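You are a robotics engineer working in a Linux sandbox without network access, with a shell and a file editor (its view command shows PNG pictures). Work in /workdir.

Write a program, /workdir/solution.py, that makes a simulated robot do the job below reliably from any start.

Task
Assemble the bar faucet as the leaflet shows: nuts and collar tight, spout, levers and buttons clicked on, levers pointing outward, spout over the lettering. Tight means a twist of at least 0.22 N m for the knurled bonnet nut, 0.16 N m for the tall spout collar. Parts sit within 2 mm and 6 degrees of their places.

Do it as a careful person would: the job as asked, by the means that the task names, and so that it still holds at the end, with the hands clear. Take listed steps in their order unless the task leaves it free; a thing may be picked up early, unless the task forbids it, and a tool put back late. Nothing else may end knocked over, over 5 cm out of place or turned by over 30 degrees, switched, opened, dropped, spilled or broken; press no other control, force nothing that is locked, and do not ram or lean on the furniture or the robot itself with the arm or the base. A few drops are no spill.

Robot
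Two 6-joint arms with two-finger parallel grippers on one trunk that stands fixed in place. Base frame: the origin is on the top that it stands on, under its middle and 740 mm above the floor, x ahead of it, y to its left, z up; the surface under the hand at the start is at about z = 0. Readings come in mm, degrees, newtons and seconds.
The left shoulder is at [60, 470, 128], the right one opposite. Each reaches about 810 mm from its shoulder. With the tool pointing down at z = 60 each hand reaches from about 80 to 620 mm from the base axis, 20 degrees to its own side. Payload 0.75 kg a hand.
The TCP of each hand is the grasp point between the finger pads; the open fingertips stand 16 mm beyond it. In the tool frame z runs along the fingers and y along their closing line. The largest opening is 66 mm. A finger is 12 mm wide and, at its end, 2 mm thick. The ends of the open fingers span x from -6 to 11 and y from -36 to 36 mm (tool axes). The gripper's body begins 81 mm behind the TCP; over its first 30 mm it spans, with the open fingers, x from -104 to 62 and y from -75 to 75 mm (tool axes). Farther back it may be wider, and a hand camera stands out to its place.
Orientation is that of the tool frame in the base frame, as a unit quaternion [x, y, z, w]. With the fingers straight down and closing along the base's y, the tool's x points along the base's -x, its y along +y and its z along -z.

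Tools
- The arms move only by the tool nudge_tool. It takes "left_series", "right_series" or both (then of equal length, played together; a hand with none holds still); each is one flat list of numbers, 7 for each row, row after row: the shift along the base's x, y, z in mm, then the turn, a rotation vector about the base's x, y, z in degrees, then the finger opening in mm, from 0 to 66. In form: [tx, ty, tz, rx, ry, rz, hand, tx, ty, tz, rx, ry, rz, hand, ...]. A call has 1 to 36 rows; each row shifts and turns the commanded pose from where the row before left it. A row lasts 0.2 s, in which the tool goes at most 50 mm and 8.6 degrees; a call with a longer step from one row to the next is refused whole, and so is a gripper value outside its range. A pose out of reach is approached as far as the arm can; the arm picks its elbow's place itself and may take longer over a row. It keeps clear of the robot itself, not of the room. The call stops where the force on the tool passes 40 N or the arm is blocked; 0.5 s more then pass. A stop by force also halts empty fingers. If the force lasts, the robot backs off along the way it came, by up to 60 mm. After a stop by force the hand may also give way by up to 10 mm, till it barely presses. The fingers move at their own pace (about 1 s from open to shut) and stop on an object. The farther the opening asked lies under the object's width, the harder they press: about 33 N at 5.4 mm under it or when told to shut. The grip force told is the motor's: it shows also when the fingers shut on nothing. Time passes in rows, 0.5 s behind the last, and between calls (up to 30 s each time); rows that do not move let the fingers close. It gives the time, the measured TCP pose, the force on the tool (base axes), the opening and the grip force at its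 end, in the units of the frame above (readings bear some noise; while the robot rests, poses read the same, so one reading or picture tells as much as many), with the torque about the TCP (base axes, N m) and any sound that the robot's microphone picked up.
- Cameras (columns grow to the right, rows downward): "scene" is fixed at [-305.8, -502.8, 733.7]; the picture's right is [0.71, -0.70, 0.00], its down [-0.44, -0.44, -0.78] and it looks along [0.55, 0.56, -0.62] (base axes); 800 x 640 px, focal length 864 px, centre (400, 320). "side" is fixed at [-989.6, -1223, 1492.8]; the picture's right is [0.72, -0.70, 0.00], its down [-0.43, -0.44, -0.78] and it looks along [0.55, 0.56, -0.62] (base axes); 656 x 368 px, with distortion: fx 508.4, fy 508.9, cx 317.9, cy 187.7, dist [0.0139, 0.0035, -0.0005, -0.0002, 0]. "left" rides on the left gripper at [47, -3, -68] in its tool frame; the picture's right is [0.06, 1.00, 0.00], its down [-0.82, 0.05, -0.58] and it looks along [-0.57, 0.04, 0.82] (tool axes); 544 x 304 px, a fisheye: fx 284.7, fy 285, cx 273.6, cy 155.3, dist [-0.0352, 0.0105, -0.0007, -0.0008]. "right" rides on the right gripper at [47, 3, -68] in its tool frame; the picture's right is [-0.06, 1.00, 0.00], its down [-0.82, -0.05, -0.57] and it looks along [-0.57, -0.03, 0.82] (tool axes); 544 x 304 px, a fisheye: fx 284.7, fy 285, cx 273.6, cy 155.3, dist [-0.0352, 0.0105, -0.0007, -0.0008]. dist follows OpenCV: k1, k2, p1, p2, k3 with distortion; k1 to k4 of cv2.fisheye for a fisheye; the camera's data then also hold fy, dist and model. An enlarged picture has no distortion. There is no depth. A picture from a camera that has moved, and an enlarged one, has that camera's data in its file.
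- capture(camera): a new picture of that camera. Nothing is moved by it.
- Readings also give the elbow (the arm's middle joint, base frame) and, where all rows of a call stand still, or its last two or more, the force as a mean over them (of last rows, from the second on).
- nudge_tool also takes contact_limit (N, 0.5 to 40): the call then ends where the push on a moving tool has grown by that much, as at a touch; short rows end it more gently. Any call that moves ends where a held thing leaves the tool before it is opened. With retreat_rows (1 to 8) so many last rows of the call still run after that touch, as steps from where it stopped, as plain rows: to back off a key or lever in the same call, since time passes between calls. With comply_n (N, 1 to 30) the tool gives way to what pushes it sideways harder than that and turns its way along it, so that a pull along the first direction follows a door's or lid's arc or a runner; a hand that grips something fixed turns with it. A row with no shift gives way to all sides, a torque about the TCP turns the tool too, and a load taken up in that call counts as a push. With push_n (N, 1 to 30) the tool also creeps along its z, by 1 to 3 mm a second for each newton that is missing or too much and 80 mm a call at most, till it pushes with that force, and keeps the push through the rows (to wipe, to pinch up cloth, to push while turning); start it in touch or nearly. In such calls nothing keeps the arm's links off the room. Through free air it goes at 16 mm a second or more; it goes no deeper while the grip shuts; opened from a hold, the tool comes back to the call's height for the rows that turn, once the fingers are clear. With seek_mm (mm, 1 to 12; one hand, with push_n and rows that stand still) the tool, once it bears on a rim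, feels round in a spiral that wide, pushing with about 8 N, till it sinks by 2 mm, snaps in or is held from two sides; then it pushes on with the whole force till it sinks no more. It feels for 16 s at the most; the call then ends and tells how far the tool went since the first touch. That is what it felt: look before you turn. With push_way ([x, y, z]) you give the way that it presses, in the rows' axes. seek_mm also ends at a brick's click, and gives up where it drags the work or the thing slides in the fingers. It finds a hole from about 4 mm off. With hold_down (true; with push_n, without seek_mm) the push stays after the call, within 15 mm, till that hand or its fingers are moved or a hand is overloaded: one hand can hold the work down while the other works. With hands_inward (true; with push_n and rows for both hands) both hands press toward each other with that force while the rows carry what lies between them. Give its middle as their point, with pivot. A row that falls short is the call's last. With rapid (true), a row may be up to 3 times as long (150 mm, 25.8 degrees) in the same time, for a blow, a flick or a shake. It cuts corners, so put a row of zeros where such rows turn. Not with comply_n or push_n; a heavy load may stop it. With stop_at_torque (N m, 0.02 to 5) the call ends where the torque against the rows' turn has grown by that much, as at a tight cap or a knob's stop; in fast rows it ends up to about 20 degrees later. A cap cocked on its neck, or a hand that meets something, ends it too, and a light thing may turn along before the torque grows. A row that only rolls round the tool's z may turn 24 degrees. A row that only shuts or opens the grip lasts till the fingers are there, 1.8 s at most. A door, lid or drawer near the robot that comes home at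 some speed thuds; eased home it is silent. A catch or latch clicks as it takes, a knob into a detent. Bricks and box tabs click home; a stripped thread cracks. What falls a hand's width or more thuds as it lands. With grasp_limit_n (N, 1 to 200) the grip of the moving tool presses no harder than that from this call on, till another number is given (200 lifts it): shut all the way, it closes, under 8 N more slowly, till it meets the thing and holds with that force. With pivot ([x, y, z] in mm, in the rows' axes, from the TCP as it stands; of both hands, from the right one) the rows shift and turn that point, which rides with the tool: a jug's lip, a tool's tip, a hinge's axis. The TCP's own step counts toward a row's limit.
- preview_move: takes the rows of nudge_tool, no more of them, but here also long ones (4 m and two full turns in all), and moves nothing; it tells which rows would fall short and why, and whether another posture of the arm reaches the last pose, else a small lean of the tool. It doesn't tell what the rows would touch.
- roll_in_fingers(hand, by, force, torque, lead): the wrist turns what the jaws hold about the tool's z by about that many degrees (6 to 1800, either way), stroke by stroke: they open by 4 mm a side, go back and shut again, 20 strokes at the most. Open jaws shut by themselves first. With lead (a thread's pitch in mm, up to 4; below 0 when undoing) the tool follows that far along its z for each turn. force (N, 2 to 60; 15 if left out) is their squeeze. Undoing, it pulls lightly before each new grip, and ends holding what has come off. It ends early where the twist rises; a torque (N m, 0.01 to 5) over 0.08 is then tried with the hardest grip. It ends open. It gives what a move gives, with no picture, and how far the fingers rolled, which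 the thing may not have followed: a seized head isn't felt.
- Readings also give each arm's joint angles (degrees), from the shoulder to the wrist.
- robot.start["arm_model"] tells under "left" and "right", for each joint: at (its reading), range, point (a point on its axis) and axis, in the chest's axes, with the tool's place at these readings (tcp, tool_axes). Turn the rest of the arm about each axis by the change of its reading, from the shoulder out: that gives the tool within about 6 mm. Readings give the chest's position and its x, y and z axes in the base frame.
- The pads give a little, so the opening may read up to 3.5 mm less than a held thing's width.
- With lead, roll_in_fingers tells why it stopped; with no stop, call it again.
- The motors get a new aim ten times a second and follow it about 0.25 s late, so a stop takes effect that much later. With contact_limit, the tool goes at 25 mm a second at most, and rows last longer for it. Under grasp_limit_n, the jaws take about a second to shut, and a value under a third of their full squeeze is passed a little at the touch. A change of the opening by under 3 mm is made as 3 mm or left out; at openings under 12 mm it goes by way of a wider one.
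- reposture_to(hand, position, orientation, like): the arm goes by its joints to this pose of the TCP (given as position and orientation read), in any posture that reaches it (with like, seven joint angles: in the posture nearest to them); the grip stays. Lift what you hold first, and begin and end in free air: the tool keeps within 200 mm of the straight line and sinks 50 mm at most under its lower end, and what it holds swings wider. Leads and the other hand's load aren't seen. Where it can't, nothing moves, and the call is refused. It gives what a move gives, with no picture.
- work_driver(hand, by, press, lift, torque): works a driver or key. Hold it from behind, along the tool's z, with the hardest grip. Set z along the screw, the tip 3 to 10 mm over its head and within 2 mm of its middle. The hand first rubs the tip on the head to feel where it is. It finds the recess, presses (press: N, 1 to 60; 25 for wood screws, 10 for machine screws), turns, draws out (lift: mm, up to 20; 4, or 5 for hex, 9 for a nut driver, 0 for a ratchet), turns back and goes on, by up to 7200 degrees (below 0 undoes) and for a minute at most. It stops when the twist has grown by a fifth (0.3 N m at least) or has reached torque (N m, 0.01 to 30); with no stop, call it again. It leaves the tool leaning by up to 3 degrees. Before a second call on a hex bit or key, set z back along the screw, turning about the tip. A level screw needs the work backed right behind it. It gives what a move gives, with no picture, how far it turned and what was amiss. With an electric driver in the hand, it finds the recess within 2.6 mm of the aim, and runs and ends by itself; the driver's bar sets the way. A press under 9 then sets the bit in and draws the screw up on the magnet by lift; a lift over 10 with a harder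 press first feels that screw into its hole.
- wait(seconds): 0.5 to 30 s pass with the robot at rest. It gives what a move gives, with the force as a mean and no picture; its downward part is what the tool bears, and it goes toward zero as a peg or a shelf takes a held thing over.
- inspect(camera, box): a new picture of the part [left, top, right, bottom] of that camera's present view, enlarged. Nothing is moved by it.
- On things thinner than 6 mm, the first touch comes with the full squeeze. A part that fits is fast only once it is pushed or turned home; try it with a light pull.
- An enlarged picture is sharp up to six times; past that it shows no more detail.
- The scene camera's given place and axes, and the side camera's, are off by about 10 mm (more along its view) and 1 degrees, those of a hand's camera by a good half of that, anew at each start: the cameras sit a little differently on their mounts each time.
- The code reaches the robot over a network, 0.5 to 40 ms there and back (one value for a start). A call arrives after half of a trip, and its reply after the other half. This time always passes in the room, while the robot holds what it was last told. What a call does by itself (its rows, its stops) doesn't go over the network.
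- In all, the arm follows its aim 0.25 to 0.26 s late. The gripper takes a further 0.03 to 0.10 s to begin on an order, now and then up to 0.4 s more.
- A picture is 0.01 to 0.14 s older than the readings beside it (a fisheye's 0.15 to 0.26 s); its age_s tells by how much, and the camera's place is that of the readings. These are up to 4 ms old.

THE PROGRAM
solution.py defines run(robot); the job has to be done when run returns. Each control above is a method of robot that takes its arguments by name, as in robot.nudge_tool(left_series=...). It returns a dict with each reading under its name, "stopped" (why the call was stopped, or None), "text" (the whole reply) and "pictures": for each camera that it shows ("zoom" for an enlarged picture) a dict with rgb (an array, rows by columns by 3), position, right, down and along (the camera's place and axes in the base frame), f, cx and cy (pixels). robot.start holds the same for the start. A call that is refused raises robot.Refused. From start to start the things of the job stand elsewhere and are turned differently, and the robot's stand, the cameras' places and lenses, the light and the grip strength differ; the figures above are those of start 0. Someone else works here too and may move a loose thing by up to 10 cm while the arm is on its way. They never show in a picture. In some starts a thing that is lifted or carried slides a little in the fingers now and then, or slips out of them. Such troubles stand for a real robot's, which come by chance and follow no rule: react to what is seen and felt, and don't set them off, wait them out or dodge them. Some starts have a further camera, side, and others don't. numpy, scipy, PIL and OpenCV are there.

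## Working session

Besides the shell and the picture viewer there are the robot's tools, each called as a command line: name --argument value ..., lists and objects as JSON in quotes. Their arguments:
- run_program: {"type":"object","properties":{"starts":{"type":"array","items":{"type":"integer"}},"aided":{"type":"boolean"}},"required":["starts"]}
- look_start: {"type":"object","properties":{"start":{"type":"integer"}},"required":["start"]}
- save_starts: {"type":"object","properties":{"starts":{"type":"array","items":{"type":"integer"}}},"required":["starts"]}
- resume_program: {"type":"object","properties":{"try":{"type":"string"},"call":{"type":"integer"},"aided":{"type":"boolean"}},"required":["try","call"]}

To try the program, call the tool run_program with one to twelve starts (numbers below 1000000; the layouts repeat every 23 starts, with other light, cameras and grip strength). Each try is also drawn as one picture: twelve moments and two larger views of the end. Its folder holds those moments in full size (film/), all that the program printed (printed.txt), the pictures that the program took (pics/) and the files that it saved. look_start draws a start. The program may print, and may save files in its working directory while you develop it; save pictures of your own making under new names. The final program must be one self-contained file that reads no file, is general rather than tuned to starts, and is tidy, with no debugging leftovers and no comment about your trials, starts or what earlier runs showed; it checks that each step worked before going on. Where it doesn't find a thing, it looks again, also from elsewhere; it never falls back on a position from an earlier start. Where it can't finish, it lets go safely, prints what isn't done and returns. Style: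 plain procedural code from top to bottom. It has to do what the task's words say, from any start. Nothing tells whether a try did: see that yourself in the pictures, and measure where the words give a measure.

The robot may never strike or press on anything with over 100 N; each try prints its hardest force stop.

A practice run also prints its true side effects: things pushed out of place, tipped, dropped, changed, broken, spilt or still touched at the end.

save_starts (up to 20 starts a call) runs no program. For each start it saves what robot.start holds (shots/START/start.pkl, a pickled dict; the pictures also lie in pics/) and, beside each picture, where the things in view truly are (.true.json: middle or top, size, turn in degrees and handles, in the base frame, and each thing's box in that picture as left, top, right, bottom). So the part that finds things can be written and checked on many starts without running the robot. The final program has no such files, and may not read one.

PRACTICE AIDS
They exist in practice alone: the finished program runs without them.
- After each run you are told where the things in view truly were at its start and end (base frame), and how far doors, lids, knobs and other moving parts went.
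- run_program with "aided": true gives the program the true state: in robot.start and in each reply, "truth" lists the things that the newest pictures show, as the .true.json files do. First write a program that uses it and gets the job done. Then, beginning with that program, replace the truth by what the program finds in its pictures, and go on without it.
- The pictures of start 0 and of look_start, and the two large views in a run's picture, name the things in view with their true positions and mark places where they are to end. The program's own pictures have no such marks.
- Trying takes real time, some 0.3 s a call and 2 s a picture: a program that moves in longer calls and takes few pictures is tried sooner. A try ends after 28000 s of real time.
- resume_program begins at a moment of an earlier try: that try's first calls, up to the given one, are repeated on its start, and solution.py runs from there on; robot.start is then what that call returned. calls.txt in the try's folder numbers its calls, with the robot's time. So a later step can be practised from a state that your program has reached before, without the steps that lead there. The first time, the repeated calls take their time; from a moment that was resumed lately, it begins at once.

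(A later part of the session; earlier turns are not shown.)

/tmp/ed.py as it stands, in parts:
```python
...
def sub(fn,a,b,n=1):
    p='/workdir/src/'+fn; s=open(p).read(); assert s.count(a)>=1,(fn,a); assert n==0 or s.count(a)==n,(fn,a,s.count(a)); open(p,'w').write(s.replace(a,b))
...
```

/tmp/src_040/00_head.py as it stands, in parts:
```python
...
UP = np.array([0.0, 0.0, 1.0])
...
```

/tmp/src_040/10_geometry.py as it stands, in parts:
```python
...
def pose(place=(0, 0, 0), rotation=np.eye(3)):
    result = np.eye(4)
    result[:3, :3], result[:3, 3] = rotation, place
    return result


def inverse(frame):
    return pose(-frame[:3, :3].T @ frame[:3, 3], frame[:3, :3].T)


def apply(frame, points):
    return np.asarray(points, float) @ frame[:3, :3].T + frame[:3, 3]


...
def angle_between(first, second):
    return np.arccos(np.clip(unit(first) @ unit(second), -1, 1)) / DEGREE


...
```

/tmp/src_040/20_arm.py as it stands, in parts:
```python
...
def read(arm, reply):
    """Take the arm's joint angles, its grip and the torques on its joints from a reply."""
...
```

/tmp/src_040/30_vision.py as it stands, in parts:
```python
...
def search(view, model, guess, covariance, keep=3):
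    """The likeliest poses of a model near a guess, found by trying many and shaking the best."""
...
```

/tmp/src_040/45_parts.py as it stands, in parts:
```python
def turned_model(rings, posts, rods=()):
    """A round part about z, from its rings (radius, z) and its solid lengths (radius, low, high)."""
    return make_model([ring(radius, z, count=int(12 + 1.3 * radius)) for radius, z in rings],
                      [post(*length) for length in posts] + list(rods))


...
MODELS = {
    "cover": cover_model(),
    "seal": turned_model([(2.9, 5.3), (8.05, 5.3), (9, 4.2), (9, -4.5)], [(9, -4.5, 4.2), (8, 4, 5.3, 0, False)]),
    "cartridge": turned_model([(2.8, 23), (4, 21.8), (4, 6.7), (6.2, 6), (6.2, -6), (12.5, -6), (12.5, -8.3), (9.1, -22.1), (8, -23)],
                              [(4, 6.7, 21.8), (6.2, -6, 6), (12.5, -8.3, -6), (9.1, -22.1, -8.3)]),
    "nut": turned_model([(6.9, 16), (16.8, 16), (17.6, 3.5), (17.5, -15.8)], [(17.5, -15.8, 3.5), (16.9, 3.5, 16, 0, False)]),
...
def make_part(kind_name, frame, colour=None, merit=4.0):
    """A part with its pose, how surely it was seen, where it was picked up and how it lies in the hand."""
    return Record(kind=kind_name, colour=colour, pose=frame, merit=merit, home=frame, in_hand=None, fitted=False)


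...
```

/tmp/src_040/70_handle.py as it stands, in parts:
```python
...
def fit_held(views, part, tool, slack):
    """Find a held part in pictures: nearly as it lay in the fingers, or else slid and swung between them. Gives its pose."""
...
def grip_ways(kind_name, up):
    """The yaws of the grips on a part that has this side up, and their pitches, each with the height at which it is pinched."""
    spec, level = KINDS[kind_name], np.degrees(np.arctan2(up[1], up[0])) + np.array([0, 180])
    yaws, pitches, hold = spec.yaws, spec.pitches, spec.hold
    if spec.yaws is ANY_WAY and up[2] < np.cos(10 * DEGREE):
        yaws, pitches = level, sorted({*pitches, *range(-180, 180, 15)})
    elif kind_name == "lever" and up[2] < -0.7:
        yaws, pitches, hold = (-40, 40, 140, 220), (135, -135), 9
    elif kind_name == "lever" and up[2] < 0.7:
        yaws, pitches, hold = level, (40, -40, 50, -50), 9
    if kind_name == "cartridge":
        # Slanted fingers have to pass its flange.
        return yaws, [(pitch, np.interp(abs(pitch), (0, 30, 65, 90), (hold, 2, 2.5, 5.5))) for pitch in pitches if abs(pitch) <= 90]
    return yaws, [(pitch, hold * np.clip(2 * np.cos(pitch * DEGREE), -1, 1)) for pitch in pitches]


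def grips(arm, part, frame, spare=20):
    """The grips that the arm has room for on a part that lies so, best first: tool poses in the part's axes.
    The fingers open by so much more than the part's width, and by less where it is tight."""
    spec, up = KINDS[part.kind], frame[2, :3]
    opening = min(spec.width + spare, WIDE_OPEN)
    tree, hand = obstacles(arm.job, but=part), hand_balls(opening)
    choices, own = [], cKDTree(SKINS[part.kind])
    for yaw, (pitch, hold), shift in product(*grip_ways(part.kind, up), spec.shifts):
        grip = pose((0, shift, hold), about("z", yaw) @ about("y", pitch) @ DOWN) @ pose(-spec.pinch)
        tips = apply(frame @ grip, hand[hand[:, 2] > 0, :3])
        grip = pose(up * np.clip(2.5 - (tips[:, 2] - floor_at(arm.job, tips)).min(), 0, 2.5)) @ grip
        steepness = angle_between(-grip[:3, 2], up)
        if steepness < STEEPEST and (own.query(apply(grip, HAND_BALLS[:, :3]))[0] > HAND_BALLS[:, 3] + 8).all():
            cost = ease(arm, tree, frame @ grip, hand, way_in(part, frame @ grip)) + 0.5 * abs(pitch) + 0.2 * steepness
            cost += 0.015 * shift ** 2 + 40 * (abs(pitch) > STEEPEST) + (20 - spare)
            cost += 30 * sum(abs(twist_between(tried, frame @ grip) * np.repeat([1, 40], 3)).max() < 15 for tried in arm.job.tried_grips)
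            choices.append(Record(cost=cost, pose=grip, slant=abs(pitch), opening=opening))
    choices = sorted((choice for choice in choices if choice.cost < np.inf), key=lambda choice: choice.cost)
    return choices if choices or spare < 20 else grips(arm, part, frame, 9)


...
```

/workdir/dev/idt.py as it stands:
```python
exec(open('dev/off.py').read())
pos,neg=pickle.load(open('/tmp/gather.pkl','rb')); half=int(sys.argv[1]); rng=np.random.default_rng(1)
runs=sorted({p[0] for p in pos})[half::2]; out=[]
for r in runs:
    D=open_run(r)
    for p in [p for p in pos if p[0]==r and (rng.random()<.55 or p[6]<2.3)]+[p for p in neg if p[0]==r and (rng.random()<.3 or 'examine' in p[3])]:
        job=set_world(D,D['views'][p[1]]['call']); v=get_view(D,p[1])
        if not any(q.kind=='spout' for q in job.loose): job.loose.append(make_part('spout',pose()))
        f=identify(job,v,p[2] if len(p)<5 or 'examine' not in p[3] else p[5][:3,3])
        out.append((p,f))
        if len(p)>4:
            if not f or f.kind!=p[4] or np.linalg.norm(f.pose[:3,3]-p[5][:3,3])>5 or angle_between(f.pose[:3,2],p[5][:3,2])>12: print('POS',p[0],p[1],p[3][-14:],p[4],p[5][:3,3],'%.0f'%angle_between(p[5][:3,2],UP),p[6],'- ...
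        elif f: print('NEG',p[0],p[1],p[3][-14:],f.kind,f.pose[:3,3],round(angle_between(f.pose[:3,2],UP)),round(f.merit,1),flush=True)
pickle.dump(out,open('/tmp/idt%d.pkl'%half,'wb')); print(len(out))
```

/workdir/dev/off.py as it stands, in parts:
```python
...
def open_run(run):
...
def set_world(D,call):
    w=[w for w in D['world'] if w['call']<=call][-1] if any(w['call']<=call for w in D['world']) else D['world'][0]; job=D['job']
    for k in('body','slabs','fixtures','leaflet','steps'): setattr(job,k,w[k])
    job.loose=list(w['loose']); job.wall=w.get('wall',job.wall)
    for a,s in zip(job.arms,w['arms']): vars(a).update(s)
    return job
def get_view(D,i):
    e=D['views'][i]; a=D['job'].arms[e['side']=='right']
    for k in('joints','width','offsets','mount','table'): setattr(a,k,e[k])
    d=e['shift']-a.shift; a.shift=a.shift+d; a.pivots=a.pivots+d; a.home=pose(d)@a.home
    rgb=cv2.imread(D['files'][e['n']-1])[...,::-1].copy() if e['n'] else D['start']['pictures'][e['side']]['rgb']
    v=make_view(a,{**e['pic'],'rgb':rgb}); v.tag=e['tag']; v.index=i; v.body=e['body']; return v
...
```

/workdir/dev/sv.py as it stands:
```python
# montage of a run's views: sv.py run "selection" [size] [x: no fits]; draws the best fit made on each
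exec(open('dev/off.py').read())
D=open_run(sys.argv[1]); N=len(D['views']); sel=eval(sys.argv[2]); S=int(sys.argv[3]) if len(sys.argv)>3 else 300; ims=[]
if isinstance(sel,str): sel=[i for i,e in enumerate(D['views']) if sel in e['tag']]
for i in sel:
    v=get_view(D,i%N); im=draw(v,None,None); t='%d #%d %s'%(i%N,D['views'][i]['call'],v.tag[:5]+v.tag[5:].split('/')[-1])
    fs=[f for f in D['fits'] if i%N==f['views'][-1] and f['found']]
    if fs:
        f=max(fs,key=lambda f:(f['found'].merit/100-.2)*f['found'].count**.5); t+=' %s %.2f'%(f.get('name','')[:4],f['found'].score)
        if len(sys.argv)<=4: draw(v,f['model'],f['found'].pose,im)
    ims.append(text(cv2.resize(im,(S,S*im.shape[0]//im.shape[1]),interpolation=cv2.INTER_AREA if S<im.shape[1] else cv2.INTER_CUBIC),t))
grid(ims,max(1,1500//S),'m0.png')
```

```bash
cd /workdir && cat > dev/cs.py <<'EOF'
import glob,re,sys
kind=sys.argv[1]
for f in sorted(sum((glob.glob('runs/%s/log.txt'%r) for r in sys.argv[2:]),[])):
    cur=None; out=[]; sh=gr=None
    for l in open(f):
        l=re.sub(r' +',' ',l).replace('[ ','[')
        if ' carry_out ' in l: cur=kind in l
        if not cur: continue
        m=re.search(r'take_hold (\w+) \(.*tilt (\d+).*sl(\d+)',l)
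        if m: gr='%s t%s sl%s'%(m[1][0],m[2],m[3])
        m=re.search(r'sight_held True (\[.*?\]) z (\[.*?\])',l)
        if m: sh=m[1]+m[2]
        m=re.search(r'sink (\w+) (\[.*?\]) tilt (\d+) yaw (\S+)',l)
        if m: out.append('%s %s %s%s y%s'%(gr,sh,m[1][0],m[2],m[4]))
    for o in out: print(f[5:-8],o)
EOF
python dev/cs.py collar '03[6-9]*' '040*' | cut -c1-130
```

```text
037_start10 None [-3.9 -0.1 18.6][7. 0. -7.1] T[0.4 0.2 8.7] y180
037_start11 None [10.9 0. 18.3][-7.1 -0. -7.1] T[1.2 -0.7 8.3] y180
037_start23 None [-2. 0.1 21.5][6.7 -0. -7.4] T[0.6 0.6 9.8] y180
037_start24 None [11.7 -0.3 18.5][-7. 0. -7.1] T[-0.1 0.3 9.4] y0
037_start26 None [10.7 0. 18.7][-7. -0. -7.1] T[0.4 -0.6 8.5] y180
037_start27 None [-5.3 0.1 21.3][6.8 -0.1 -7.3] T[-0.5 0.2 7.9] y-150
037_start28 None [10. 0.1 19. ][-7.1 0. -7. ] T[-0.1 0.4 9.8] y-180
037_start29 None [-4.8 -0.2 19.1][7.1 0.1 -7.1] T[-0.6 0.2 8. ] y-180
037_start30 None [-3.1 0. 20.1][5.6 -0. -8.3] T[0.3 -0.2 8.4] y-180
037_start8 None [9.4 -0. 19.6][-7. 0. -7.1] T[0.5 0.1 8.5] y180
037_start9 None [12. -0. 19.7][-7.1 -0.1 -7. ] T[1. -0.5 8.5] y180
038_start25 r t89 sl45 [-3.6 -0.1 20.7][6.9 0.1 -7.3] T[-0. 0.2 9.5] y180
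038_start50 r t90 sl45 [-4. 0.1 20.8][6.8 -0. -7.3] T[-0.3 -0.4 7.7] y-180
039_start12 r t90 sl35 [-2.4 0.1 19.5][5.5 -0. -8.3] T[0. 0.3 7.4] y-180
039_start13 r t90 sl45 [10.4 -0.1 19.7][-7. -0. -7.1] T[0.2 0.2 8.7] y180
039_start14 l t90 sl45 [-3.9 -0.2 19.6][7.1 0.1 -7. ] T[0.7 -0.1 9.6] y-30
039_start15 r t90 sl45 [10.9 0.1 19.8][-7.1 0.1 -7. ] T[-0.8 -0.1 9. ] y-180
039_start16 r t90 sl45 [9.7 0.1 18.6][-7. -0. -7.1] T[0.1 -0. 9.1] y180
039_start17 r t90 sl45 [7.8 -0. 19.5][-7. -0. -7.1] T[-0.5 0.5 8.7] y-180
039_start18 r t90 sl45 [9.8 0.1 19.1][-7.1 -0.1 -7.1] T[-0.2 -0.3 8.7] y180
039_start19 l t90 sl35 [-3.7 0.1 21.1][5.8 -0.1 -8.2] T[-0.8 -0.2 7.9] y-0
039_start20 r t90 sl45 [9. 0. 21.4][-6.4 -0. -7.7] T[-0.6 0.4 8.8] y-180
039_start21 r t90 sl45 [-3.5 -0.1 23.7][6.4 0. -7.7] T[-0.4 0.8 8.4] y180
039_start22 l t0 sl0 [3.6 -0.2 19.7][-0. 0. -10.] T[-0.8 0.1 8.7] y-150
040_start31 r t90 sl35 [-4.9 -0.2 19.3][6.6 0. -7.5] F[0.6 2.1 23.6] y180
040_start31 r t90 sl35 [-5. -0.7 19.3][6.7 0.4 -7.4] F[1.4 1.6 23.3] y180
040_start31 r t90 sl35 [-4.9 -1.5 19.3][6.7 0.9 -7.4] F[0.3 1.9 23.1] y180
040_start31 r t90 sl45 [10. -0.1 18.3][-7. -0. -7.2] T[0.4 0.2 8.7] y180
040_start32 r t89 sl35 [-2.7 0.2 19.3][6.3 -0.1 -7.7] T[0.1 -0.5 9.6] y-180
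040_start33 r t89 sl45 [-1.6 0.1 21. ][6.7 -0.1 -7.4] T[0.1 0.3 9.5] y-180
040_start34 r t89 sl35 [-0.5 0.7 18.9][6.4 -0.3 -7.7] F[0.7 2.4 23.7] y180
040_start34 r t89 sl35 [-0. 1.1 19.2][6.2 -0.6 -7.8] F[1.3 2. 23.5] y180
040_start34 r t89 sl35 [0.3 1.3 19.1][6.2 -0.7 -7.8] F[1. 2.5 23.7] y-180
040_start34 r t89 sl45 [9.4 0.4 18.5][-7. -0.2 -7.2] T[0.6 -1. 8.6] y-180
040_start36 r t90 sl45 [9.8 -0.2 20. ][-7. 0.1 -7.1] T[0.5 -0. 9.4] y180
040_start40 r t89 sl35 [-2.8 -0.1 18.6][6.2 0. -7.8] T[-0.1 0.2 9.8] y180
040_start42 r t89 sl45 [8.4 0.1 18.8][-7. 0. -7.1] T[-0.5 -0.1 8.2] y-180
040_start45 l t0 sl0 [4.4 -0.1 22.6][-0.1 0. -10. ] T[-0.5 0.1 9.5] y-135
040_start48 r t90 sl45 [-2.7 0.1 19.4][7.1 0. -7.1] T[0.6 -0.5 9.7] y180
040_start59 r t90 sl45 [9.8 0.1 18.4][-7. -0. -7.1] T[-0.4 -0.3 8.6] y-180
040_start65 l t90 sl45 [11.5 0. 19.5][-7.1 -0. -7.1] T[-0.4 -0.5 9.4] y-0
040_start68 l t1 sl0 [3.6 -0. 24.5][0.1 -0. -10. ] T[0.2 0.3 9.1] y-150
```

```bash
cd /workdir && python dev/sv.py 040_start34 "[253,256,259,260,274,277]" 490
```

```text
(no output)
```

View /workdir/m0.png

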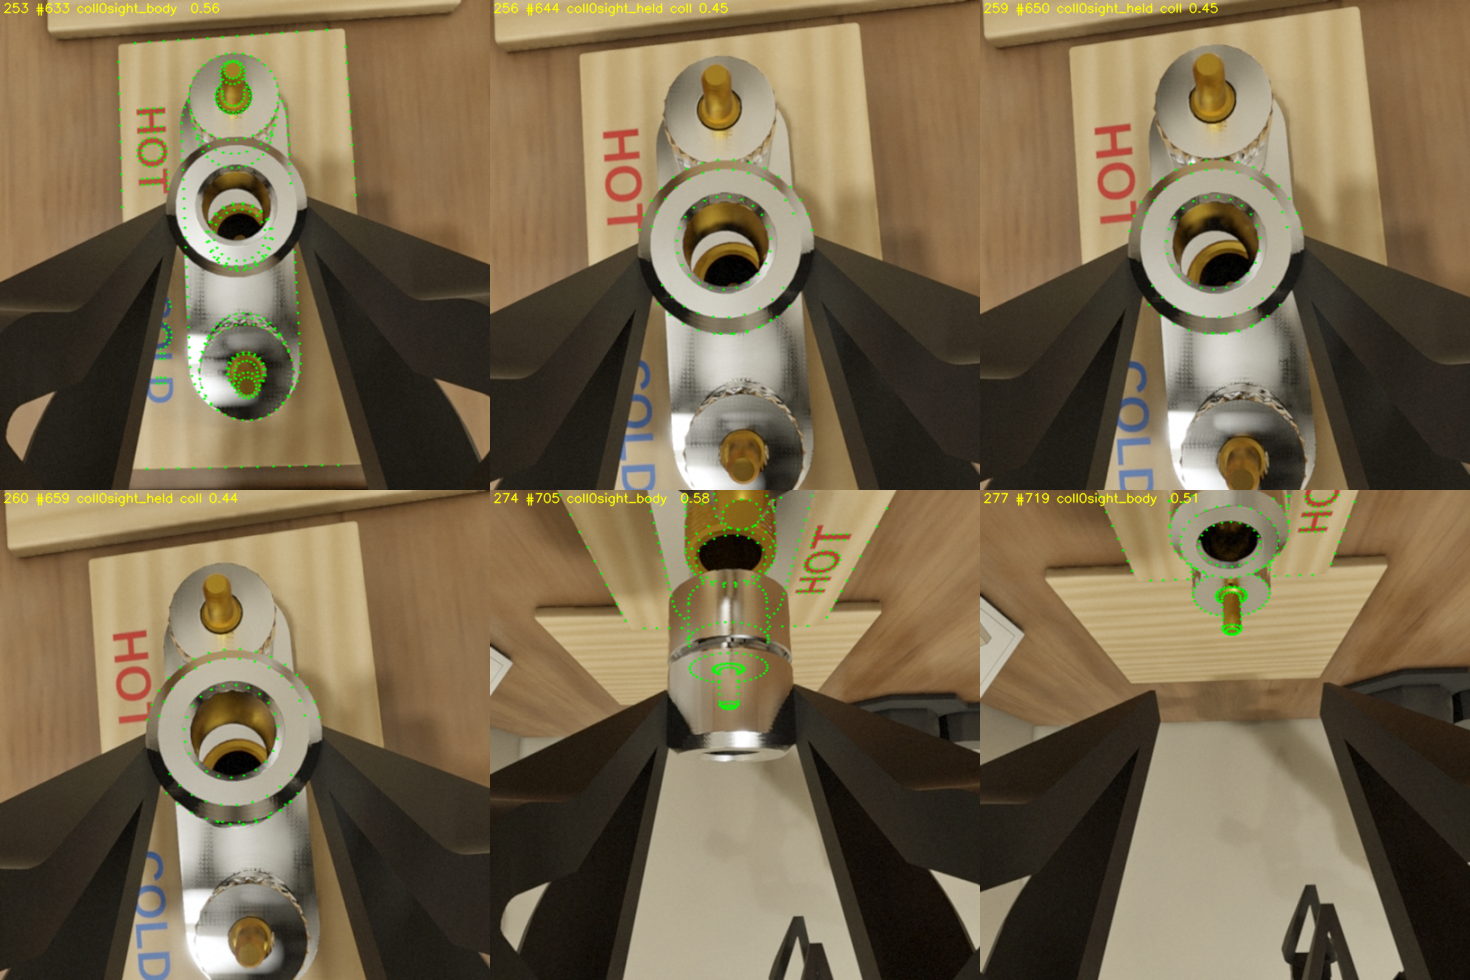

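```bash
cd /workdir && diff /tmp/src_039/40_models.py src/40_models.py; diff /tmp/src_039/45_parts.py src/45_parts.py | head -40
```

```text
27,34c27,34
<     "seal": turned_model([(3, 5.3), (8.05, 5.3), (9, 4.3), (9, -4.3)], [(9, -4.3, 4.3), (8, 4, 5.3, 0, False)]),
<     "cartridge": turned_model([(2.8, 23), (4, 21.3), (6, 5.5), (6, -7), (12.5, -7), (12.5, -9), (9, -22)],
<                               [(4, 7, 21.3), (6, -7, 5.5), (12.5, -9, -7), (9, -22, -9)]),
<     "nut": turned_model([(7, 16), (16.95, 16), (17.6, 3.5), (17.5, -15.5)], [(17.5, -15.5, 3.5), (17, 3.5, 16, 0, False)]),
<     "collar": turned_model([(8.5, 22), (14.7, 22), (17.4, 19.1), (17.4, -1), (17.4, -4.2), (17.3, -22), (15.1, -22)],
<                            [(17.4, -22, 19.1), (14.7, 19, 22, 0, False)]),
<     "lever": turned_model([(8.1, 12.8), (9.25, 14), (13.5, 14), (14, 3), (14, -13.5)], [(14, -13.5, 13.3)],
<                           [rod((13, 0, -4), (30, 0, -1.2), 4.7), rod((30, 0, -1.2), (62.4, 0, 7), 4.4)]),
---
>     "seal": turned_model([(2.9, 5.3), (8.05, 5.3), (9, 4.2), (9, -4.5)], [(9, -4.5, 4.2), (8, 4, 5.3, 0, False)]),
>     "cartridge": turned_model([(2.8, 23), (4, 21.8), (4, 6.7), (6.2, 6), (6.2, -6), (12.5, -6), (12.5, -8.3), (9.1, -22.1), (8, -23)],
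>                               [(4, 6.7, 21.8), (6.2, -6, 6), (12.5, -8.3, -6), (9.1, -22.1, -8.3)]),
>     "nut": turned_model([(6.9, 16), (16.8, 16), (17.6, 3.5), (17.5, -15.8)], [(17.5, -15.8, 3.5), (16.9, 3.5, 16, 0, False)]),
>     "collar": turned_model([(9, 22), (14.3, 22), (17.4, 19.1), (17.4, -1), (17.4, -4.2), (17.2, -22), (15.1, -22)],
>                            [(17.4, -22, 19.1), (14.3, 19, 22, 0, False)]),
>     "lever": turned_model([(8.1, 12.8), (9.1, 14), (13.6, 14), (14, 9.4), (14, 2.7), (14, -13.8)], [(14, -13.8, 13.3)],
>                           [rod((13, 0, -4), (29, 0, -1), 4.6), rod((29, 0, -1), (61.5, 0, 7), 4.3)]),
49c49
<     searched, anchors its striking spots, and paint the points that show one of its tints.
---
>     searched, anchors its striking spots, and paint the points of which the share painted shows one of its tints.
53c53
<                  tints=(), paint=ring(5, 0)[:, :3])
---
>                  tints=(), paint=ring(5, 0)[:, :3], painted=0.4)
61c61
<     "cartridge": kind(23, 12, -0.5, 24, 30, rests=(0, 75, 105), tints=("brass",), paint=line((0, 0, 0), (0, 0, 20), 20)[:, :3]),
---
>     "cartridge": kind(23, 12, 0.5, 24, 30, rests=(0, 76, 90, 107), tints=("brass",), paint=line((0, 0, 0), (0, 0, 20), 20)[:, :3]),
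65c65
<                   leans=(20,), droop=9, tints=("red", "blue"), paint=ring(4, 9)[:, :3]),
---
>                   leans=(20,), droop=9, tints=("red", "blue"), paint=np.vstack([ring(4, 9), ring(14, 6)])[:, :3], painted=0.2),
86c86
<                   seat=None, on=False, fast=False, done=False, turned=0, snaps=0)
---
>                   seat=None, on=False, turned=0, tight=False, done=False)
```

```bash
cd /workdir && cat > /tmp/t.py <<'EOF'
exec(open('dev/off.py').read())
def cm(a,b,c=17.2): return turned_model([(a, 22), (b, 22), (17.4, 19.1), (17.4, -1), (17.4, -4.2), (c, -22), (15.1, -22)],[(17.4, -22, 19.1), (b, 19, 22, 0, False)])
V={'old':cm(8.5,14.7,17.3),'new':cm(9,14.3),'mix':cm(9,14.7),'mix2':cm(8.5,14.3)}
R={k:[] for k in V}
for d in sorted(glob.glob('runs/03[89]_*')+glob.glob('runs/040_*')):
    D=open_run(d.split('/')[1])
    fs=[f for f in D['fits'] if f.get('name')=='collar' and 'sight_held' in f['tag']]
    seqs=[]
    for f in fs:
        if 'lift' in f['tag'] and (not seqs or seqs[-1][-1]['views']!=f['views']): seqs.append([])
        if seqs and (not seqs[-1] or seqs[-1][-1]['views']!=f['views']): seqs[-1].append(f)
    for s in seqs:
        if len(s)<3: continue
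        set_world(D,D['views'][s[0]['views'][0]]['call']); vs=[get_view(D,f['views'][0]) for f in s[:3]]
        h0=inverse(vs[0].tool)@s[0]['guess']; line_='%s %4.0f'%(d[5:],np.degrees(np.arctan2(h0[0,2],-h0[2,2])))
        for k,m in V.items():
            MODELS['collar']=m; part=make_part('collar',pose()); part.in_hand=h0
            for v in vs:
                g=fit_held([v],part,v.tool,0.5)
                if g is not None: part.in_hand=inverse(v.tool)@g
            dd=apply(inverse(h0)@part.in_hand,(0,0,-22))-[0,0,-22]; dd=h0[:3,:3]@dd
            across=np.cross(h0[:3,2],[0,1,0])
            line_+=' | %s %5.1f %4.1f'%(k,np.degrees(np.arctan2(part.in_hand[0,2],-part.in_hand[2,2])-np.arctan2(h0[0,2],-h0[2,2])),dd@across)
        print(line_,flush=True)
EOF
python /tmp/t.py | sort -k2 -n
```

```text
039_start13  -45 | old   0.4 -0.8 | new   0.5 -0.7 | mix   0.2 -0.6 | mix2   0.6 -0.7
039_start15  -45 | old  -0.2 -0.5 | new   0.0 -0.3 | mix  -0.3 -0.3 | mix2   0.0 -0.4
039_start16  -45 | old   0.4 -0.3 | new   0.5 -0.2 | mix   0.3 -0.1 | mix2   0.5 -0.2
039_start17  -45 | old   0.1 -1.3 | new   0.1 -1.1 | mix  -0.1 -1.1 | mix2   0.2 -1.2
039_start18  -45 | old  -0.1 -0.7 | new  -0.0 -0.5 | mix  -0.3 -0.5 | mix2   0.0 -0.5
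039_start20  -45 | old   5.1 -4.5 | new   5.4 -4.3 | mix   5.0 -4.3 | mix2   5.4 -4.4
040_start31  -45 | old   0.3  0.1 | new   0.4  0.2 | mix   0.2  0.3 | mix2   0.3  0.2
040_start34  -45 | old   0.4  0.4 | new   0.5  0.5 | mix   0.2  0.5 | mix2   0.5  0.5
040_start36  -45 | old  -0.0 -0.6 | new   0.2 -0.4 | mix  -0.2 -0.4 | mix2   0.2 -0.4
040_start42  -45 | old   0.4  0.2 | new   0.4  0.3 | mix   0.2  0.3 | mix2   0.4  0.3
040_start59  -45 | old  -0.1 -0.7 | new   0.1 -0.5 | mix  -0.2 -0.5 | mix2   0.1 -0.5
040_start65  -45 | old  -0.1 -0.0 | new   0.1  0.1 | mix  -0.1  0.2 | mix2  -0.1  0.0
039_start22    0 | old  -0.3  0.5 | new   0.3  0.5 | mix  -0.2  0.5 | mix2   0.2  0.5
040_start45   -0 | old   0.1 -0.1 | new  -0.1  0.0 | mix  -0.1 -0.1 | mix2   0.1 -0.1
040_start68    0 | old  -0.1  0.2 | new   0.3  0.2 | mix  -0.4  0.4 | mix2   0.3  0.3
039_start12   35 | old  -1.3  1.8 | new   1.7 -0.5 | mix  -2.0  2.2 | mix2   1.7 -0.5
039_start19   35 | old   0.3 -0.9 | new   5.8 -4.7 | mix  -0.7 -0.2 | mix2   2.7 -2.5
040_start31   35 | old   0.4  0.4 | new   6.2 -3.4 | mix   0.1  0.7 | mix2   2.5 -0.9
040_start32   35 | old   4.1 -2.9 | new   4.3 -2.9 | mix   4.2 -2.9 | mix2   1.2 -0.9
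040_start34   35 | old  -0.4  1.4 | new   4.8 -2.2 | mix  -0.9  1.6 | mix2   3.9 -1.7
040_start40   35 | old   0.2  0.3 | new   3.2 -1.8 | mix  -1.0  1.1 | mix2   2.9 -1.7
038_start25   45 | old  -1.8  2.2 | new  -4.5  4.0 | mix  -4.4  4.0 | mix2  -2.2  2.3
038_start50   45 | old  -2.0  2.1 | new  -1.3  1.2 | mix  -0.1  0.7 | mix2  -1.4  1.3
039_start14   45 | old   0.1  0.5 | new  -0.5  0.6 | mix   0.1  0.5 | mix2  -0.5  0.6
039_start21   45 | old  -4.9  5.3 | new  -4.4  4.8 | mix  -2.6  3.6 | mix2  -4.5  4.8
040_start33   45 | old  -2.2  3.2 | new  -0.9  2.0 | mix  -0.1  1.8 | mix2  -2.5  3.2
040_start48   45 | old   0.4  0.4 | new  -0.0  0.4 | mix   0.5  0.4 | mix2   0.2  0.6
```

```bash
cd /workdir && python dev/cs.py button '040_start65' | cut -c1-130; ./lg 040_start65 925 1030 150 | grep -v -E "sight_body|fit asm|free_hand|regain|fit button|sight_held|plan_for" | head -40; echo; ./lg 040_start42 278 325 170 | grep -v -E "sight_body|fit asm|free_hand|regain|fit seal|plan_for" | head -30; for k in cover seal cartridge nut lever button; do echo $k $(python dev/cs.py $k '03[7-9]*' '040*' | grep -c "\] T\[") $(python dev/cs.py $k '03[7-9]*' '040*' | grep -c "\] F\["); done
```

```text
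040_start65 l t1 sl0 [1.1 -0. 11.5][-0.1 -0.1 -10. ] F[0.5 49.7 47.6] y45
040_start65 l t1 sl0 [1.1 -0. 11.5][-0.1 -0.1 -10. ] F[0.1 50.7 47.9] y45
040_start65 l t1 sl0 [1.1 -0. 11.5][-0.1 -0.1 -10. ] F[0.8 50.9 47.9] y45
040_start65 l t1 sl0 [0.2 -0. 16.3][-0. -0. -10.] T[0.1 49.6 46. ] y75
040_start65 r t0 sl0 [2.8 -0.1 13.9][0. 0. -10.] T[-0.4 -50.3 46.3] y30
#931 v331 -> take_hold w 14.4 tq [0.7 -2.3 -1.4 -0.2 0.2 -0. ]
#941 v335 -> bring_over [-0.6 50.8 50.7] tilt 1 yaw 45
#944 v335 -> sink False [0.5 49.7 47.6] tilt 0 yaw 45 w 14.4 tq [0.8 -3.3 -2.4 -0.1 0.5 0.1]
#957 v339 -> bring_over [-0.6 51.3 50.5] tilt 1 yaw 45
#960 v339 -> sink False [0.1 50.7 47.9] tilt 1 yaw 45 w 14.4 tq [-0.5 1.8 -2.1 -0.1 0.5 -0. ]
#971 v343 -> bring_over [-0.1 51.5 50.1] tilt 0 yaw 45
#974 v343 -> sink False [0.8 50.9 47.9] tilt 0 yaw 45 w 14.4 tq [-0.2 -5.4 -2.1 -0.2 0.3 0. ]
#976 v344 recover <button 1>
#981 v346 put_away left
#983 v347 set_down left [200. 15. 4.7] tilt 0 yaw 30
#992 v348 carry_out <button 1>
#992 v348 examine left (red button [200.2 14.1 4.7] tilt 0 yaw 30 m2.4)
#994 v349 -> identify at [200.2 14.1] (red button [200.2 15.4 4.1] tilt 1 yaw 30 m2.6) cpu 1.4
#998 v353 -> examine (red button [200.2 15.4 4.1] tilt 1 yaw 30 m2.6) cpu 6.0
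#998 v353 take_hold left (red button [200.2 15.4 4.1] tilt 1 yaw 30 m2.6) grip [-2.3 -2.3 15.5] sl0 open 36
#1006 v355 -> take_hold w 14.4 tq [0.2 -1.8 -0.9 -0.1 0.1 -0.1]
#1015 v359 -> bring_over [-0.5 50.6 51.4] tilt 0 yaw 75
#1017 v359 -> sink True [0.1 49.6 46. ] tilt 0 yaw 75 w 14.4 tq [-0.6 -2.2 -2. 0. 0.5 -0. ]
#1019 v359 check <button 1> left
#1021 v361 -> check_part [-0.1 50.7 44. ] tilt 0 yaw 75
#1021 v361 click_on <button 1>
#1021 v361 stand_over <button 1> [3.5 0. 15. ] 51 0
#1027 v362 !! heard: snap
#1028 v362 -> press_home True tip [-0.8 51.4 50.9]
#1030 v362 check <button 1> left

#282 v154 -> take_hold w 16.9 tq [0.4 -1.8 -0.5 -0. -0.1 -0. ]
#284 v155 -> sight_held True [2.5 0.1 14.5] z [0.1 0. -10. ]
#288 v157 -> sight_held True [2.3 0.1 14.6] z [-0. 0. -10.]
#291 v158 -> sight_held True [2.4 0.1 14.5] z [-0.1 -0. -10. ]
#293 v158 -> bring_over [-0.3 -50.3 5.6] tilt 1 yaw -165
#294 v158 -> sink True [0.3 -51.3 0.1] tilt 0 yaw -165 w 17.1 tq [-0.4 -3.3 -3.7 -0. 0.3 -0.1]
#296 v158 check <seal -1> left
#298 v160 stand_over <seal -1> [3.5 0. 15. ] -4 0
#310 v161 TROUBLE the seal had to be pushed down @ carry_out/check/check_seal
#310 v161 recover <seal -1>
#314 v163 carry_out <seal -1>
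#314 v163 check <seal -1> None
#317 v165 -> check_seal [0. -50.8 -21. ] tilt 0 yaw -165
#317 v165 carry_out <cartridge 1>
#317 v165 examine left ( cartridge [331.3 313.2 32.9] tilt 0 yaw 0 m3.0)
#320 v166 -> identify at [331.3 313.2] ( cartridge [331.5 312.2 33.4] tilt 0 yaw 0 m2.6) cpu 1.2
#322 v168 -> examine ( cartridge [331.5 312.2 33.4] tilt 0 yaw 0 m2.6) cpu 2.3
#322 v168 take_hold left ( cartridge [331.5 312.2 33.4] tilt 0 yaw 0 m2.6) grip [2.9 -1.7 12.5] sl0 open 32
#324 v169 fit cartridge 0.56 n111 moved [-0.1 0.1 -0.3 0.2 0.1 -0. ]
cover 36 1
seal 108 0
cartridge 72 0
nut 72 1
lever 72 1
button 72 3
```

```bash
cd /workdir && cat > /tmp/e2.py <<'EOF'
exec(open('dev/ed.py').read())
sub('45_parts.py','painted=0.2)','painted=0.1)')
sub('45_parts.py','"cartridge": kind(23, 12, 0.5,','"cartridge": kind(23, 12, 2.5,')
sub('70_handle.py','(hold, 2, 2.5, 5.5)','(hold, 3.3, 3.8, 5.5)')
sub('40_models.py','[(9, 22), (14.3, 22),','[(9, 22), (14.7, 22),')
sub('40_models.py','(14.3, 19, 22, 0, False)','(14.7, 19, 22, 0, False)')
sub('70_handle.py','''            cost += 30 * sum(''','''            # A collar that the camera sees end-on does not show how it hangs in the fingers.
            cost += 15 * (part.kind == "collar" and angle_between(apply(grip, arm.mount[:3, 3]), UP) < 22)
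            cost += 30 * sum(''')
EOF
python /tmp/e2.py; cat dev/gather.py | head -30; (python dev/idt.py 0 > /tmp/i0.txt 2>&1 &) ; timeout 560 python dev/idt.py 1 > /tmp/i1.txt 2>&1; cat /tmp/i0.txt /tmp/i1.txt | cut -c1-200
```

```text
# gather zoom views with identify results: positives (kind,pose) and negatives
exec(open('dev/off.py').read())
import re
pos,neg=[],[]
for d in sorted(glob.glob('runs/03[789]_*')):
    D=open_run(d[5:])
    for l in open(d+'/log.txt'):
        m=re.search(r'v(\d+) +-> identify at \[\s*(\S+)\s+([-\d.]+)\s*\] (None|\((\w*) (\w+) .*m([\d.]+)\))',l)
        if not m: continue
        i=int(m[1])-1; fs=[f for f in D['fits'] if f['views']==[i] and f['found']]; place=np.array([float(m[2]),float(m[3]),18])
        if m[4]=='None': neg.append((d[5:],i,place,D['views'][i]['tag']))
        else:
            p=np.array([float(x) for x in re.search(r'\[([^\]]*)\] tilt',l)[1].split()])
            f=min((f for f in fs if f.get('name')==m[6]),key=lambda f:np.linalg.norm(f['found'].pose[:3,3]-p))
            pos.append((d[5:],i,place,D['views'][i]['tag'],m[6],f['found'].pose,float(m[7])))
pickle.dump((pos,neg),open('/tmp/gather.pkl','wb')); print(len(pos),len(neg))
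import collections
print(collections.Counter((p[4],int(angle_between(p[5][:3,2],UP)>60),'examine' in p[3]) for p in pos))
NEG 037_start27 286 1:examine/scan lever [464.8   76.77  13.16] 0 4.2
NEG 037_start29 93 :survey/scan cartridge [140.98 166.64  27.82] 1 3.0
NEG 039_start12 87 :survey/scan collar [230.65 183.35  26.79] 91 1.7
NEG 037_start11 54 :survey/scan nut [ 227.88 -277.54   25.38] 1 3.2
NEG 037_start11 111 :survey/scan seal [441.25 358.49  12.79] 1 3.4
NEG 037_start11 128 1:examine/scan seal [444.22 357.34  14.05] 0 2.1
NEG 037_start11 307 1:examine/scan button [ 434.93 -160.23   14.94] 0 2.4
NEG 037_start24 117 1:examine/scan seal [218.19 141.62   8.34] 53 2.1
NEG 037_start24 367 1:examine/scan button [ 430.24 -222.57   15.25] 0 2.5
NEG 039_start13 340 1:examine/scan button [200.21  -2.04   4.99] 0 2.6
NEG 039_start13 357 1:examine/scan button [ 427.24 -224.34   14.41] 1 2.2
NEG 039_start15 145 1:examine/scan seal [-0.99 87.3   4.78] 0 1.9Traceback (most recent call last):
  File "/tmp/e2.py", line 5, in <module>
    sub('40_models.py','[(9, 22), (14.3, 22),','[(9, 22), (14.7, 22),')
    ~~~^^^^^^^^^^^^^^^^^^^^^^^^^^^^^^^^^^^^^^^^^^^^^^^^^^^^^^^^^^^^^^^^
  File "<string>", line 3, in sub
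AssertionError: ('40_models.py', '[(9, 22), (14.3, 22),')
```

```bash
cd /workdir && cat > /tmp/e2.py <<'EOF'
exec(open('dev/ed.py').read())
sub('45_parts.py','[(9, 22), (14.3, 22),','[(9, 22), (14.7, 22),')
sub('45_parts.py','(14.3, 19, 22, 0, False)','(14.7, 19, 22, 0, False)')
sub('70_handle.py','''            cost += 30 * sum(''','''            # A collar that the camera sees end-on does not show how it hangs in the fingers.
            cost += 15 * (part.kind == "collar" and angle_between(apply(grip, arm.mount[:3, 3]), UP) < 22)
            cost += 30 * sum(''')
EOF
python /tmp/e2.py; diff -r /tmp/src_040 src | grep '^>' | cut -c1-170; sleep 200; cat /tmp/i0.txt | cut -c1-170; pgrep -f idt.py
```

```text
>     "collar": turned_model([(9, 22), (14.7, 22), (17.4, 19.1), (17.4, -1), (17.4, -4.2), (17.2, -22), (15.1, -22)],
>                            [(17.4, -22, 19.1), (14.7, 19, 22, 0, False)]),
>     "cartridge": kind(23, 12, 2.5, 24, 30, rests=(0, 76, 90, 107), tints=("brass",), paint=line((0, 0, 0), (0, 0, 20), 20)[:, :3]),
>                   leans=(20,), droop=9, tints=("red", "blue"), paint=np.vstack([ring(4, 9), ring(14, 6)])[:, :3], painted=0.1),
>         return yaws, [(pitch, np.interp(abs(pitch), (0, 30, 65, 90), (hold, 3.3, 3.8, 5.5))) for pitch in pitches if abs(pitch) <= 90]
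>             # A collar that the camera sees end-on does not show how it hangs in the fingers.
>             cost += 15 * (part.kind == "collar" and angle_between(apply(grip, arm.mount[:3, 3]), UP) < 22)
NEG 037_start27 286 1:examine/scan lever [464.8   76.77  13.16] 0 4.2
NEG 037_start29 93 :survey/scan cartridge [140.98 166.64  27.82] 1 3.0
NEG 039_start12 87 :survey/scan collar [230.65 183.35  26.79] 91 1.7
NEG 039_start22 279 :fetch/examine lever [ 369.51 -378.76   14.73] 89 2.5
NEG 039_start22 289 ve-1:find/scan lever [ 369.67 -378.38   13.09] 89 2.1
806
```

```bash
cd /workdir && grep -h -E "slipped" runs/03[2-9]*/printed.txt runs/040*/printed.txt | sed 's/.*: the//' | sort | uniq -c; grep -l slipped runs/03[2-9]*/printed.txt runs/040*/printed.txt | tr '\n' ' '; echo; grep -h -E "no longer there" runs/03[5-9]*/printed.txt runs/040*/printed.txt | sed 's/.*: the//' | sort | uniq -c; grep -h "!!" runs/03[5-9]*/log.txt runs/040*/log.txt | sed 's/.*!! //; s/row [0-9]*/row N/' | cut -c1-140 | sort | uniq -c | sort -rn; cat /tmp/i0.txt | cut -c1-170 | tail -n +6
```

```text
      1  cover slipped out of the fingers
      2  lever slipped out of the fingers
      6  nut slipped out of the fingers
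runs/032_start3/printed.txt runs/035_start1/printed.txt runs/035_start3/printed.txt runs/037_start28/printed.txt runs/038_start25/printed.txt runs/039_start17/printed.txt runs/040_start33/printed.txt 
      5  button is no longer there
     15  cartridge is no longer there
     11  lever is no longer there
      9  seal is no longer there
    586 head pan, tilt: [-3.9, 59.3]
    193 heard: snap
     62 stopped in row N (left hand): the torque grew by the amount asked
     55 stopped in row N (right hand): the torque grew by the amount asked
      6 stopped in row N (right hand): the held thing left the tool
      5 head pan, tilt: [-3.9, 59.3] | heard: snap
      2 the left upper arm leant on something, up to 48 N | stopped in row N (left hand): the force on the tool passed its limit at 40 N (the readin
      2 the left upper arm leant on something, up to 45 N | stopped in row N (left hand): the force on the tool passed its limit at 40 N (the readin
      2 the left upper arm leant on something, up to 41 N | stopped in row N (left hand): the force on the tool passed its limit at 40 N (the readin
      2 the left upper arm leant on something, up to 25 N
      2 the left upper arm leant on something, up to 20 N
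      2 stopped in row N (right hand): the force on the tool passed its limit at 40 N (the readings are from after the stop)
      2 stopped in row N (left hand): the force on the tool passed its limit at 40 N (the readings are from after the stop)
      2 heard: snap | stopped in row N (right hand): the force on the tool passed its limit at 40 N (the readings are from after the stop)
      2 heard: pop
      2 head pan, tilt: [-3.9, 59.3] | stopped in row N (right hand): the torque grew by the amount asked
      1 the left upper arm leant on something, up to 52 N | stopped in row N (left hand): the force on the tool passed its limit at 40 N (the readin
      1 the left upper arm leant on something, up to 50 N | stopped in row N (left hand): the force on the tool passed its limit at 40 N (the readin
      1 the left upper arm leant on something, up to 47 N | stopped in row N (left hand): the force on the tool passed its limit at 40 N (the readin
      1 the left upper arm leant on something, up to 43 N | stopped in row N (left hand): the force on the tool passed its limit at 40 N (the readin
      1 the left upper arm leant on something, up to 42 N | stopped in row N (left hand): the force on the tool passed its limit at 40 N (the readin
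      1 the left upper arm leant on something, up to 29 N
      1 the left upper arm leant on something, up to 28 N
      1 the left upper arm leant on something, up to 27 N
      1 the left upper arm leant on something, up to 23 N
      1 the left upper arm leant on something, up to 22 N
      1 the left upper arm leant on something, up to 21 N
      1 the left upper arm leant on something, up to 17 N
      1 stopped in row N (left hand): the held thing left the tool
      1 left hand out of reach, approached as far as the arm can: row N (row 2: the arm would meet the robot's body; short by 3.0 mm and 0.0 degrees
      1 left hand out of reach, approached as far as the arm can: row N (row 1: the arm can't take that pose from this posture; short by 0.0 mm and 
      1 head pan, tilt: [-3.9, 59.3] | stopped in row N (left hand): the torque grew by the amount asked
      1 head pan, tilt: [-3.9, 59.3] | stopped in row N (left hand): the held thing left the tool
806
```

```bash
cd /workdir && grep -H -E "slipped" runs/03[2-9]*/log.txt runs/040*/log.txt | sed 's/runs.//; s/log.txt//; s/  */ /g' | cut -c1-170; cat > /tmp/t.py <<'EOF'
# slides in the fingers: jumps between successive in-hand readings
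import glob,re,numpy as np
for f in sorted(glob.glob('runs/03[5-9]*/log.txt')+glob.glob('runs/04*/log.txt')):
    last=None; out=[]
    for l in open(f):
        l=re.sub(r' +',' ',l).replace('[ ','[')
        m=re.search(r'take_hold \w+ \(\w* ?(\w+) ',l)
        if m: kind=m[1]; last=None
        if '-> sink' in l: last=None
        m=re.search(r'(?:sight_held|watch_spout) True \[(.*?)\] z \[(.*?)\]',l)
        if m:
            p=np.array(m[1].split(),float)
            if last is not None and np.linalg.norm(p-last)>2.5: out.append('%s%s'%(kind[:4],(p-last).round(0)))
            last=p
    if out: print(f[5:-8],*out)
EOF
python /tmp/t.py; cat /tmp/i0.txt | cut -c1-170 | tail -n +6
```

```text
032_start3/:#586 v260 TROUBLE the nut slipped out of the fingers @ carry_out/fetch/pick/rise/follow/send
035_start1/:#559 v230 TROUBLE the nut slipped out of the fingers @ carry_out/fetch/lift/rise/follow/send
035_start3/:#773 v303 TROUBLE the lever slipped out of the fingers @ carry_out/put_on/bring_over/travel/follow/send
037_start28/:#183 v117 TROUBLE the cover slipped out of the fingers @ carry_out/put_on/travel/follow/send
038_start25/:#513 v226 TROUBLE the nut slipped out of the fingers @ carry_out/fetch/lift/rise/follow/send
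039_start17/:#553 v231 TROUBLE the nut slipped out of the fingers @ carry_out/fetch/lift/rise/follow/send
039_start17/:#854 v311 TROUBLE the lever slipped out of the fingers @ carry_out/fetch/lift/rise/follow/send
040_start33/:#377 v189 TROUBLE the nut slipped out of the fingers @ carry_out/fetch/lift/rise/follow/send
040_start33/:#431 v211 TROUBLE the nut slipped out of the fingers @ carry_out/fetch/lift/rise/follow/send
035_start1 spou[-2. -1.  3.]
035_start6 spou[-2. -0.  2.]
037_start23 coll[-2. -0.  2.]
037_start24 cove[0. 0. 7.]
037_start26 nut[0. 0. 4.] spou[ 3.  0. -0.]
038_start25 butt[-1. -0.  2.]
038_start50 coll[-1.  0. -3.]
039_start15 butt[-1. -0.  2.]
039_start16 butt[ 1.  0. -3.]
039_start17 spou[ 2. -1. -2.]
039_start21 coll[-1.  0.  3.]
039_start22 spou[ 1. -1. -2.]
040_start32 spou[ 2.  2. -4.]
040_start33 nut[0. 0. 3.] spou[ 2.  0. -1.]
040_start65 cove[0. 0. 7.] spou[ 3.  1. -0.]
040_start68 coll[0. 0. 4.]
806
```

```bash
cd /workdir && cat dev/mc.py; cat /tmp/i0.txt | cut -c1-170 | tail -n +6; pgrep -f idt.py
```

```text
exec(open('dev/off.py').read())
rng=np.random.default_rng(int(sys.argv[1])); N=int(sys.argv[2]); only=sys.argv[3].split(',') if len(sys.argv)>3 else None
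pool=np.array([t['centre'][:2] for L in range(12) for t in true_things(L) if 'board' not in t['name'] and 'body' not in t['name'] and 'goose' not in t['name']])
runs=[open_run(d[5:]) for d in sorted(glob.glob('runs/037_*'))]
for D in runs:
    D['w']=[w for w in D['world'] if 'carry_out' in w['tag']][0]; D['move']=D['view']=D['views']=D['fits']=D['fit']=None
def at(arm,goal): arm.joints=joints_for(arm,goal)-arm.offsets
for n in range(N):
    D=runs[rng.integers(len(runs))]; job=set_world(D,D['w']['call']); job.loose=[Record(**vars(p)) for p in job.loose]; job.steps=leaflet_steps()
    k=rng.choice([i for i,s in enumerate(job.steps[:-1]) if not only or s.kind in only]); spot=job.steps[k]
    for s in job.steps[:k]:
        c=candidates(job,s)
        if c: forget(job,c[0])
        s.on=True; s.seat=pose((0,s.y,s.height),about('z',s.yaws[0]))
    c=candidates(job,spot)
    if not c: continue
    part=c[0]; left=spot.kind in('cover','seal','cartridge')
    tree=obstacles(job,but=part)
    for _ in range(500):
        p=pool[rng.integers(len(pool))]+rng.uniform(-35,35,2)
        if (p[1]>0)!=left and abs(p[1])>100: continue
        R=about('z',rng.uniform(0,360))@about('x',90*(spot.kind=='collar'))
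        f=pose((*p,50),R)@pose(-np.array(KINDS[spot.kind].middle)); f=settled(job,spot.kind,f,f[:3,3]+UP*300); part.pose=f
        sk=apply(f,SKINS[spot.kind]); fl=floor_at(job,sk)
        if tree.query(sk)[0].min()>14 and on_open_table(job,sk).all() and fl.max()<15 and np.ptp(fl)<1: break
    else: continue
    for a in job.arms: at(a,parking(a)); a.held=None; a.width=a.opening=66
    t=time.time(); plan=plan_for(job,part,spot,job.arms); msg=''
    arm=plan.arm if plan else nearest_arm(job,middle_of(part))
    try:
        g=viewpoint(arm,middle_of(part),145+KINDS[part.kind].reach); route(arm,joints_for(arm,g)); at(arm,g)
        msg='vp d%.0f lean %.0f'%(np.linalg.norm(apply(g,arm.mount[:3,3])-middle_of(part)),angle_between(g[:3,2],-UP))
        if plan:
            arm.opening=arm.width=plan.grip.opening; g=pose(way_in(part,part.pose@plan.grip.pose))@part.pose@plan.grip.pose; route(arm,joints_for(arm,g))
    except RuntimeError as e: msg+=' FAIL '+str(e)
    print('%s %-9s'%(D['dir'][-2:],spot.kind),middle_of(part).round(),'gap %.0f'%tree.query(sk)[0].min(),'base %.0f'%min(np.hypot(*(middle_of(part)-a.pivots[0])[:2]) for a in job.arms),plan and '%s c%.0f sl%.0f %s'%(plan.arm.side,getattr(plan,'cost',-1),plan.grip.slant,'' if plan.place is None else 'place') or 'FAIL no plan (%d grips)'%sum(len(grips(a,part,part.pose)) for a in job.arms),msg,'%.1fs'%(time.time()-t),flush=True)
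    if not plan or 'FAIL' in msg: pickle.dump((D['dir'],k,part.pose),open('/tmp/mc_%s_%d.pkl'%(sys.argv[1],n),'wb'))
806
```

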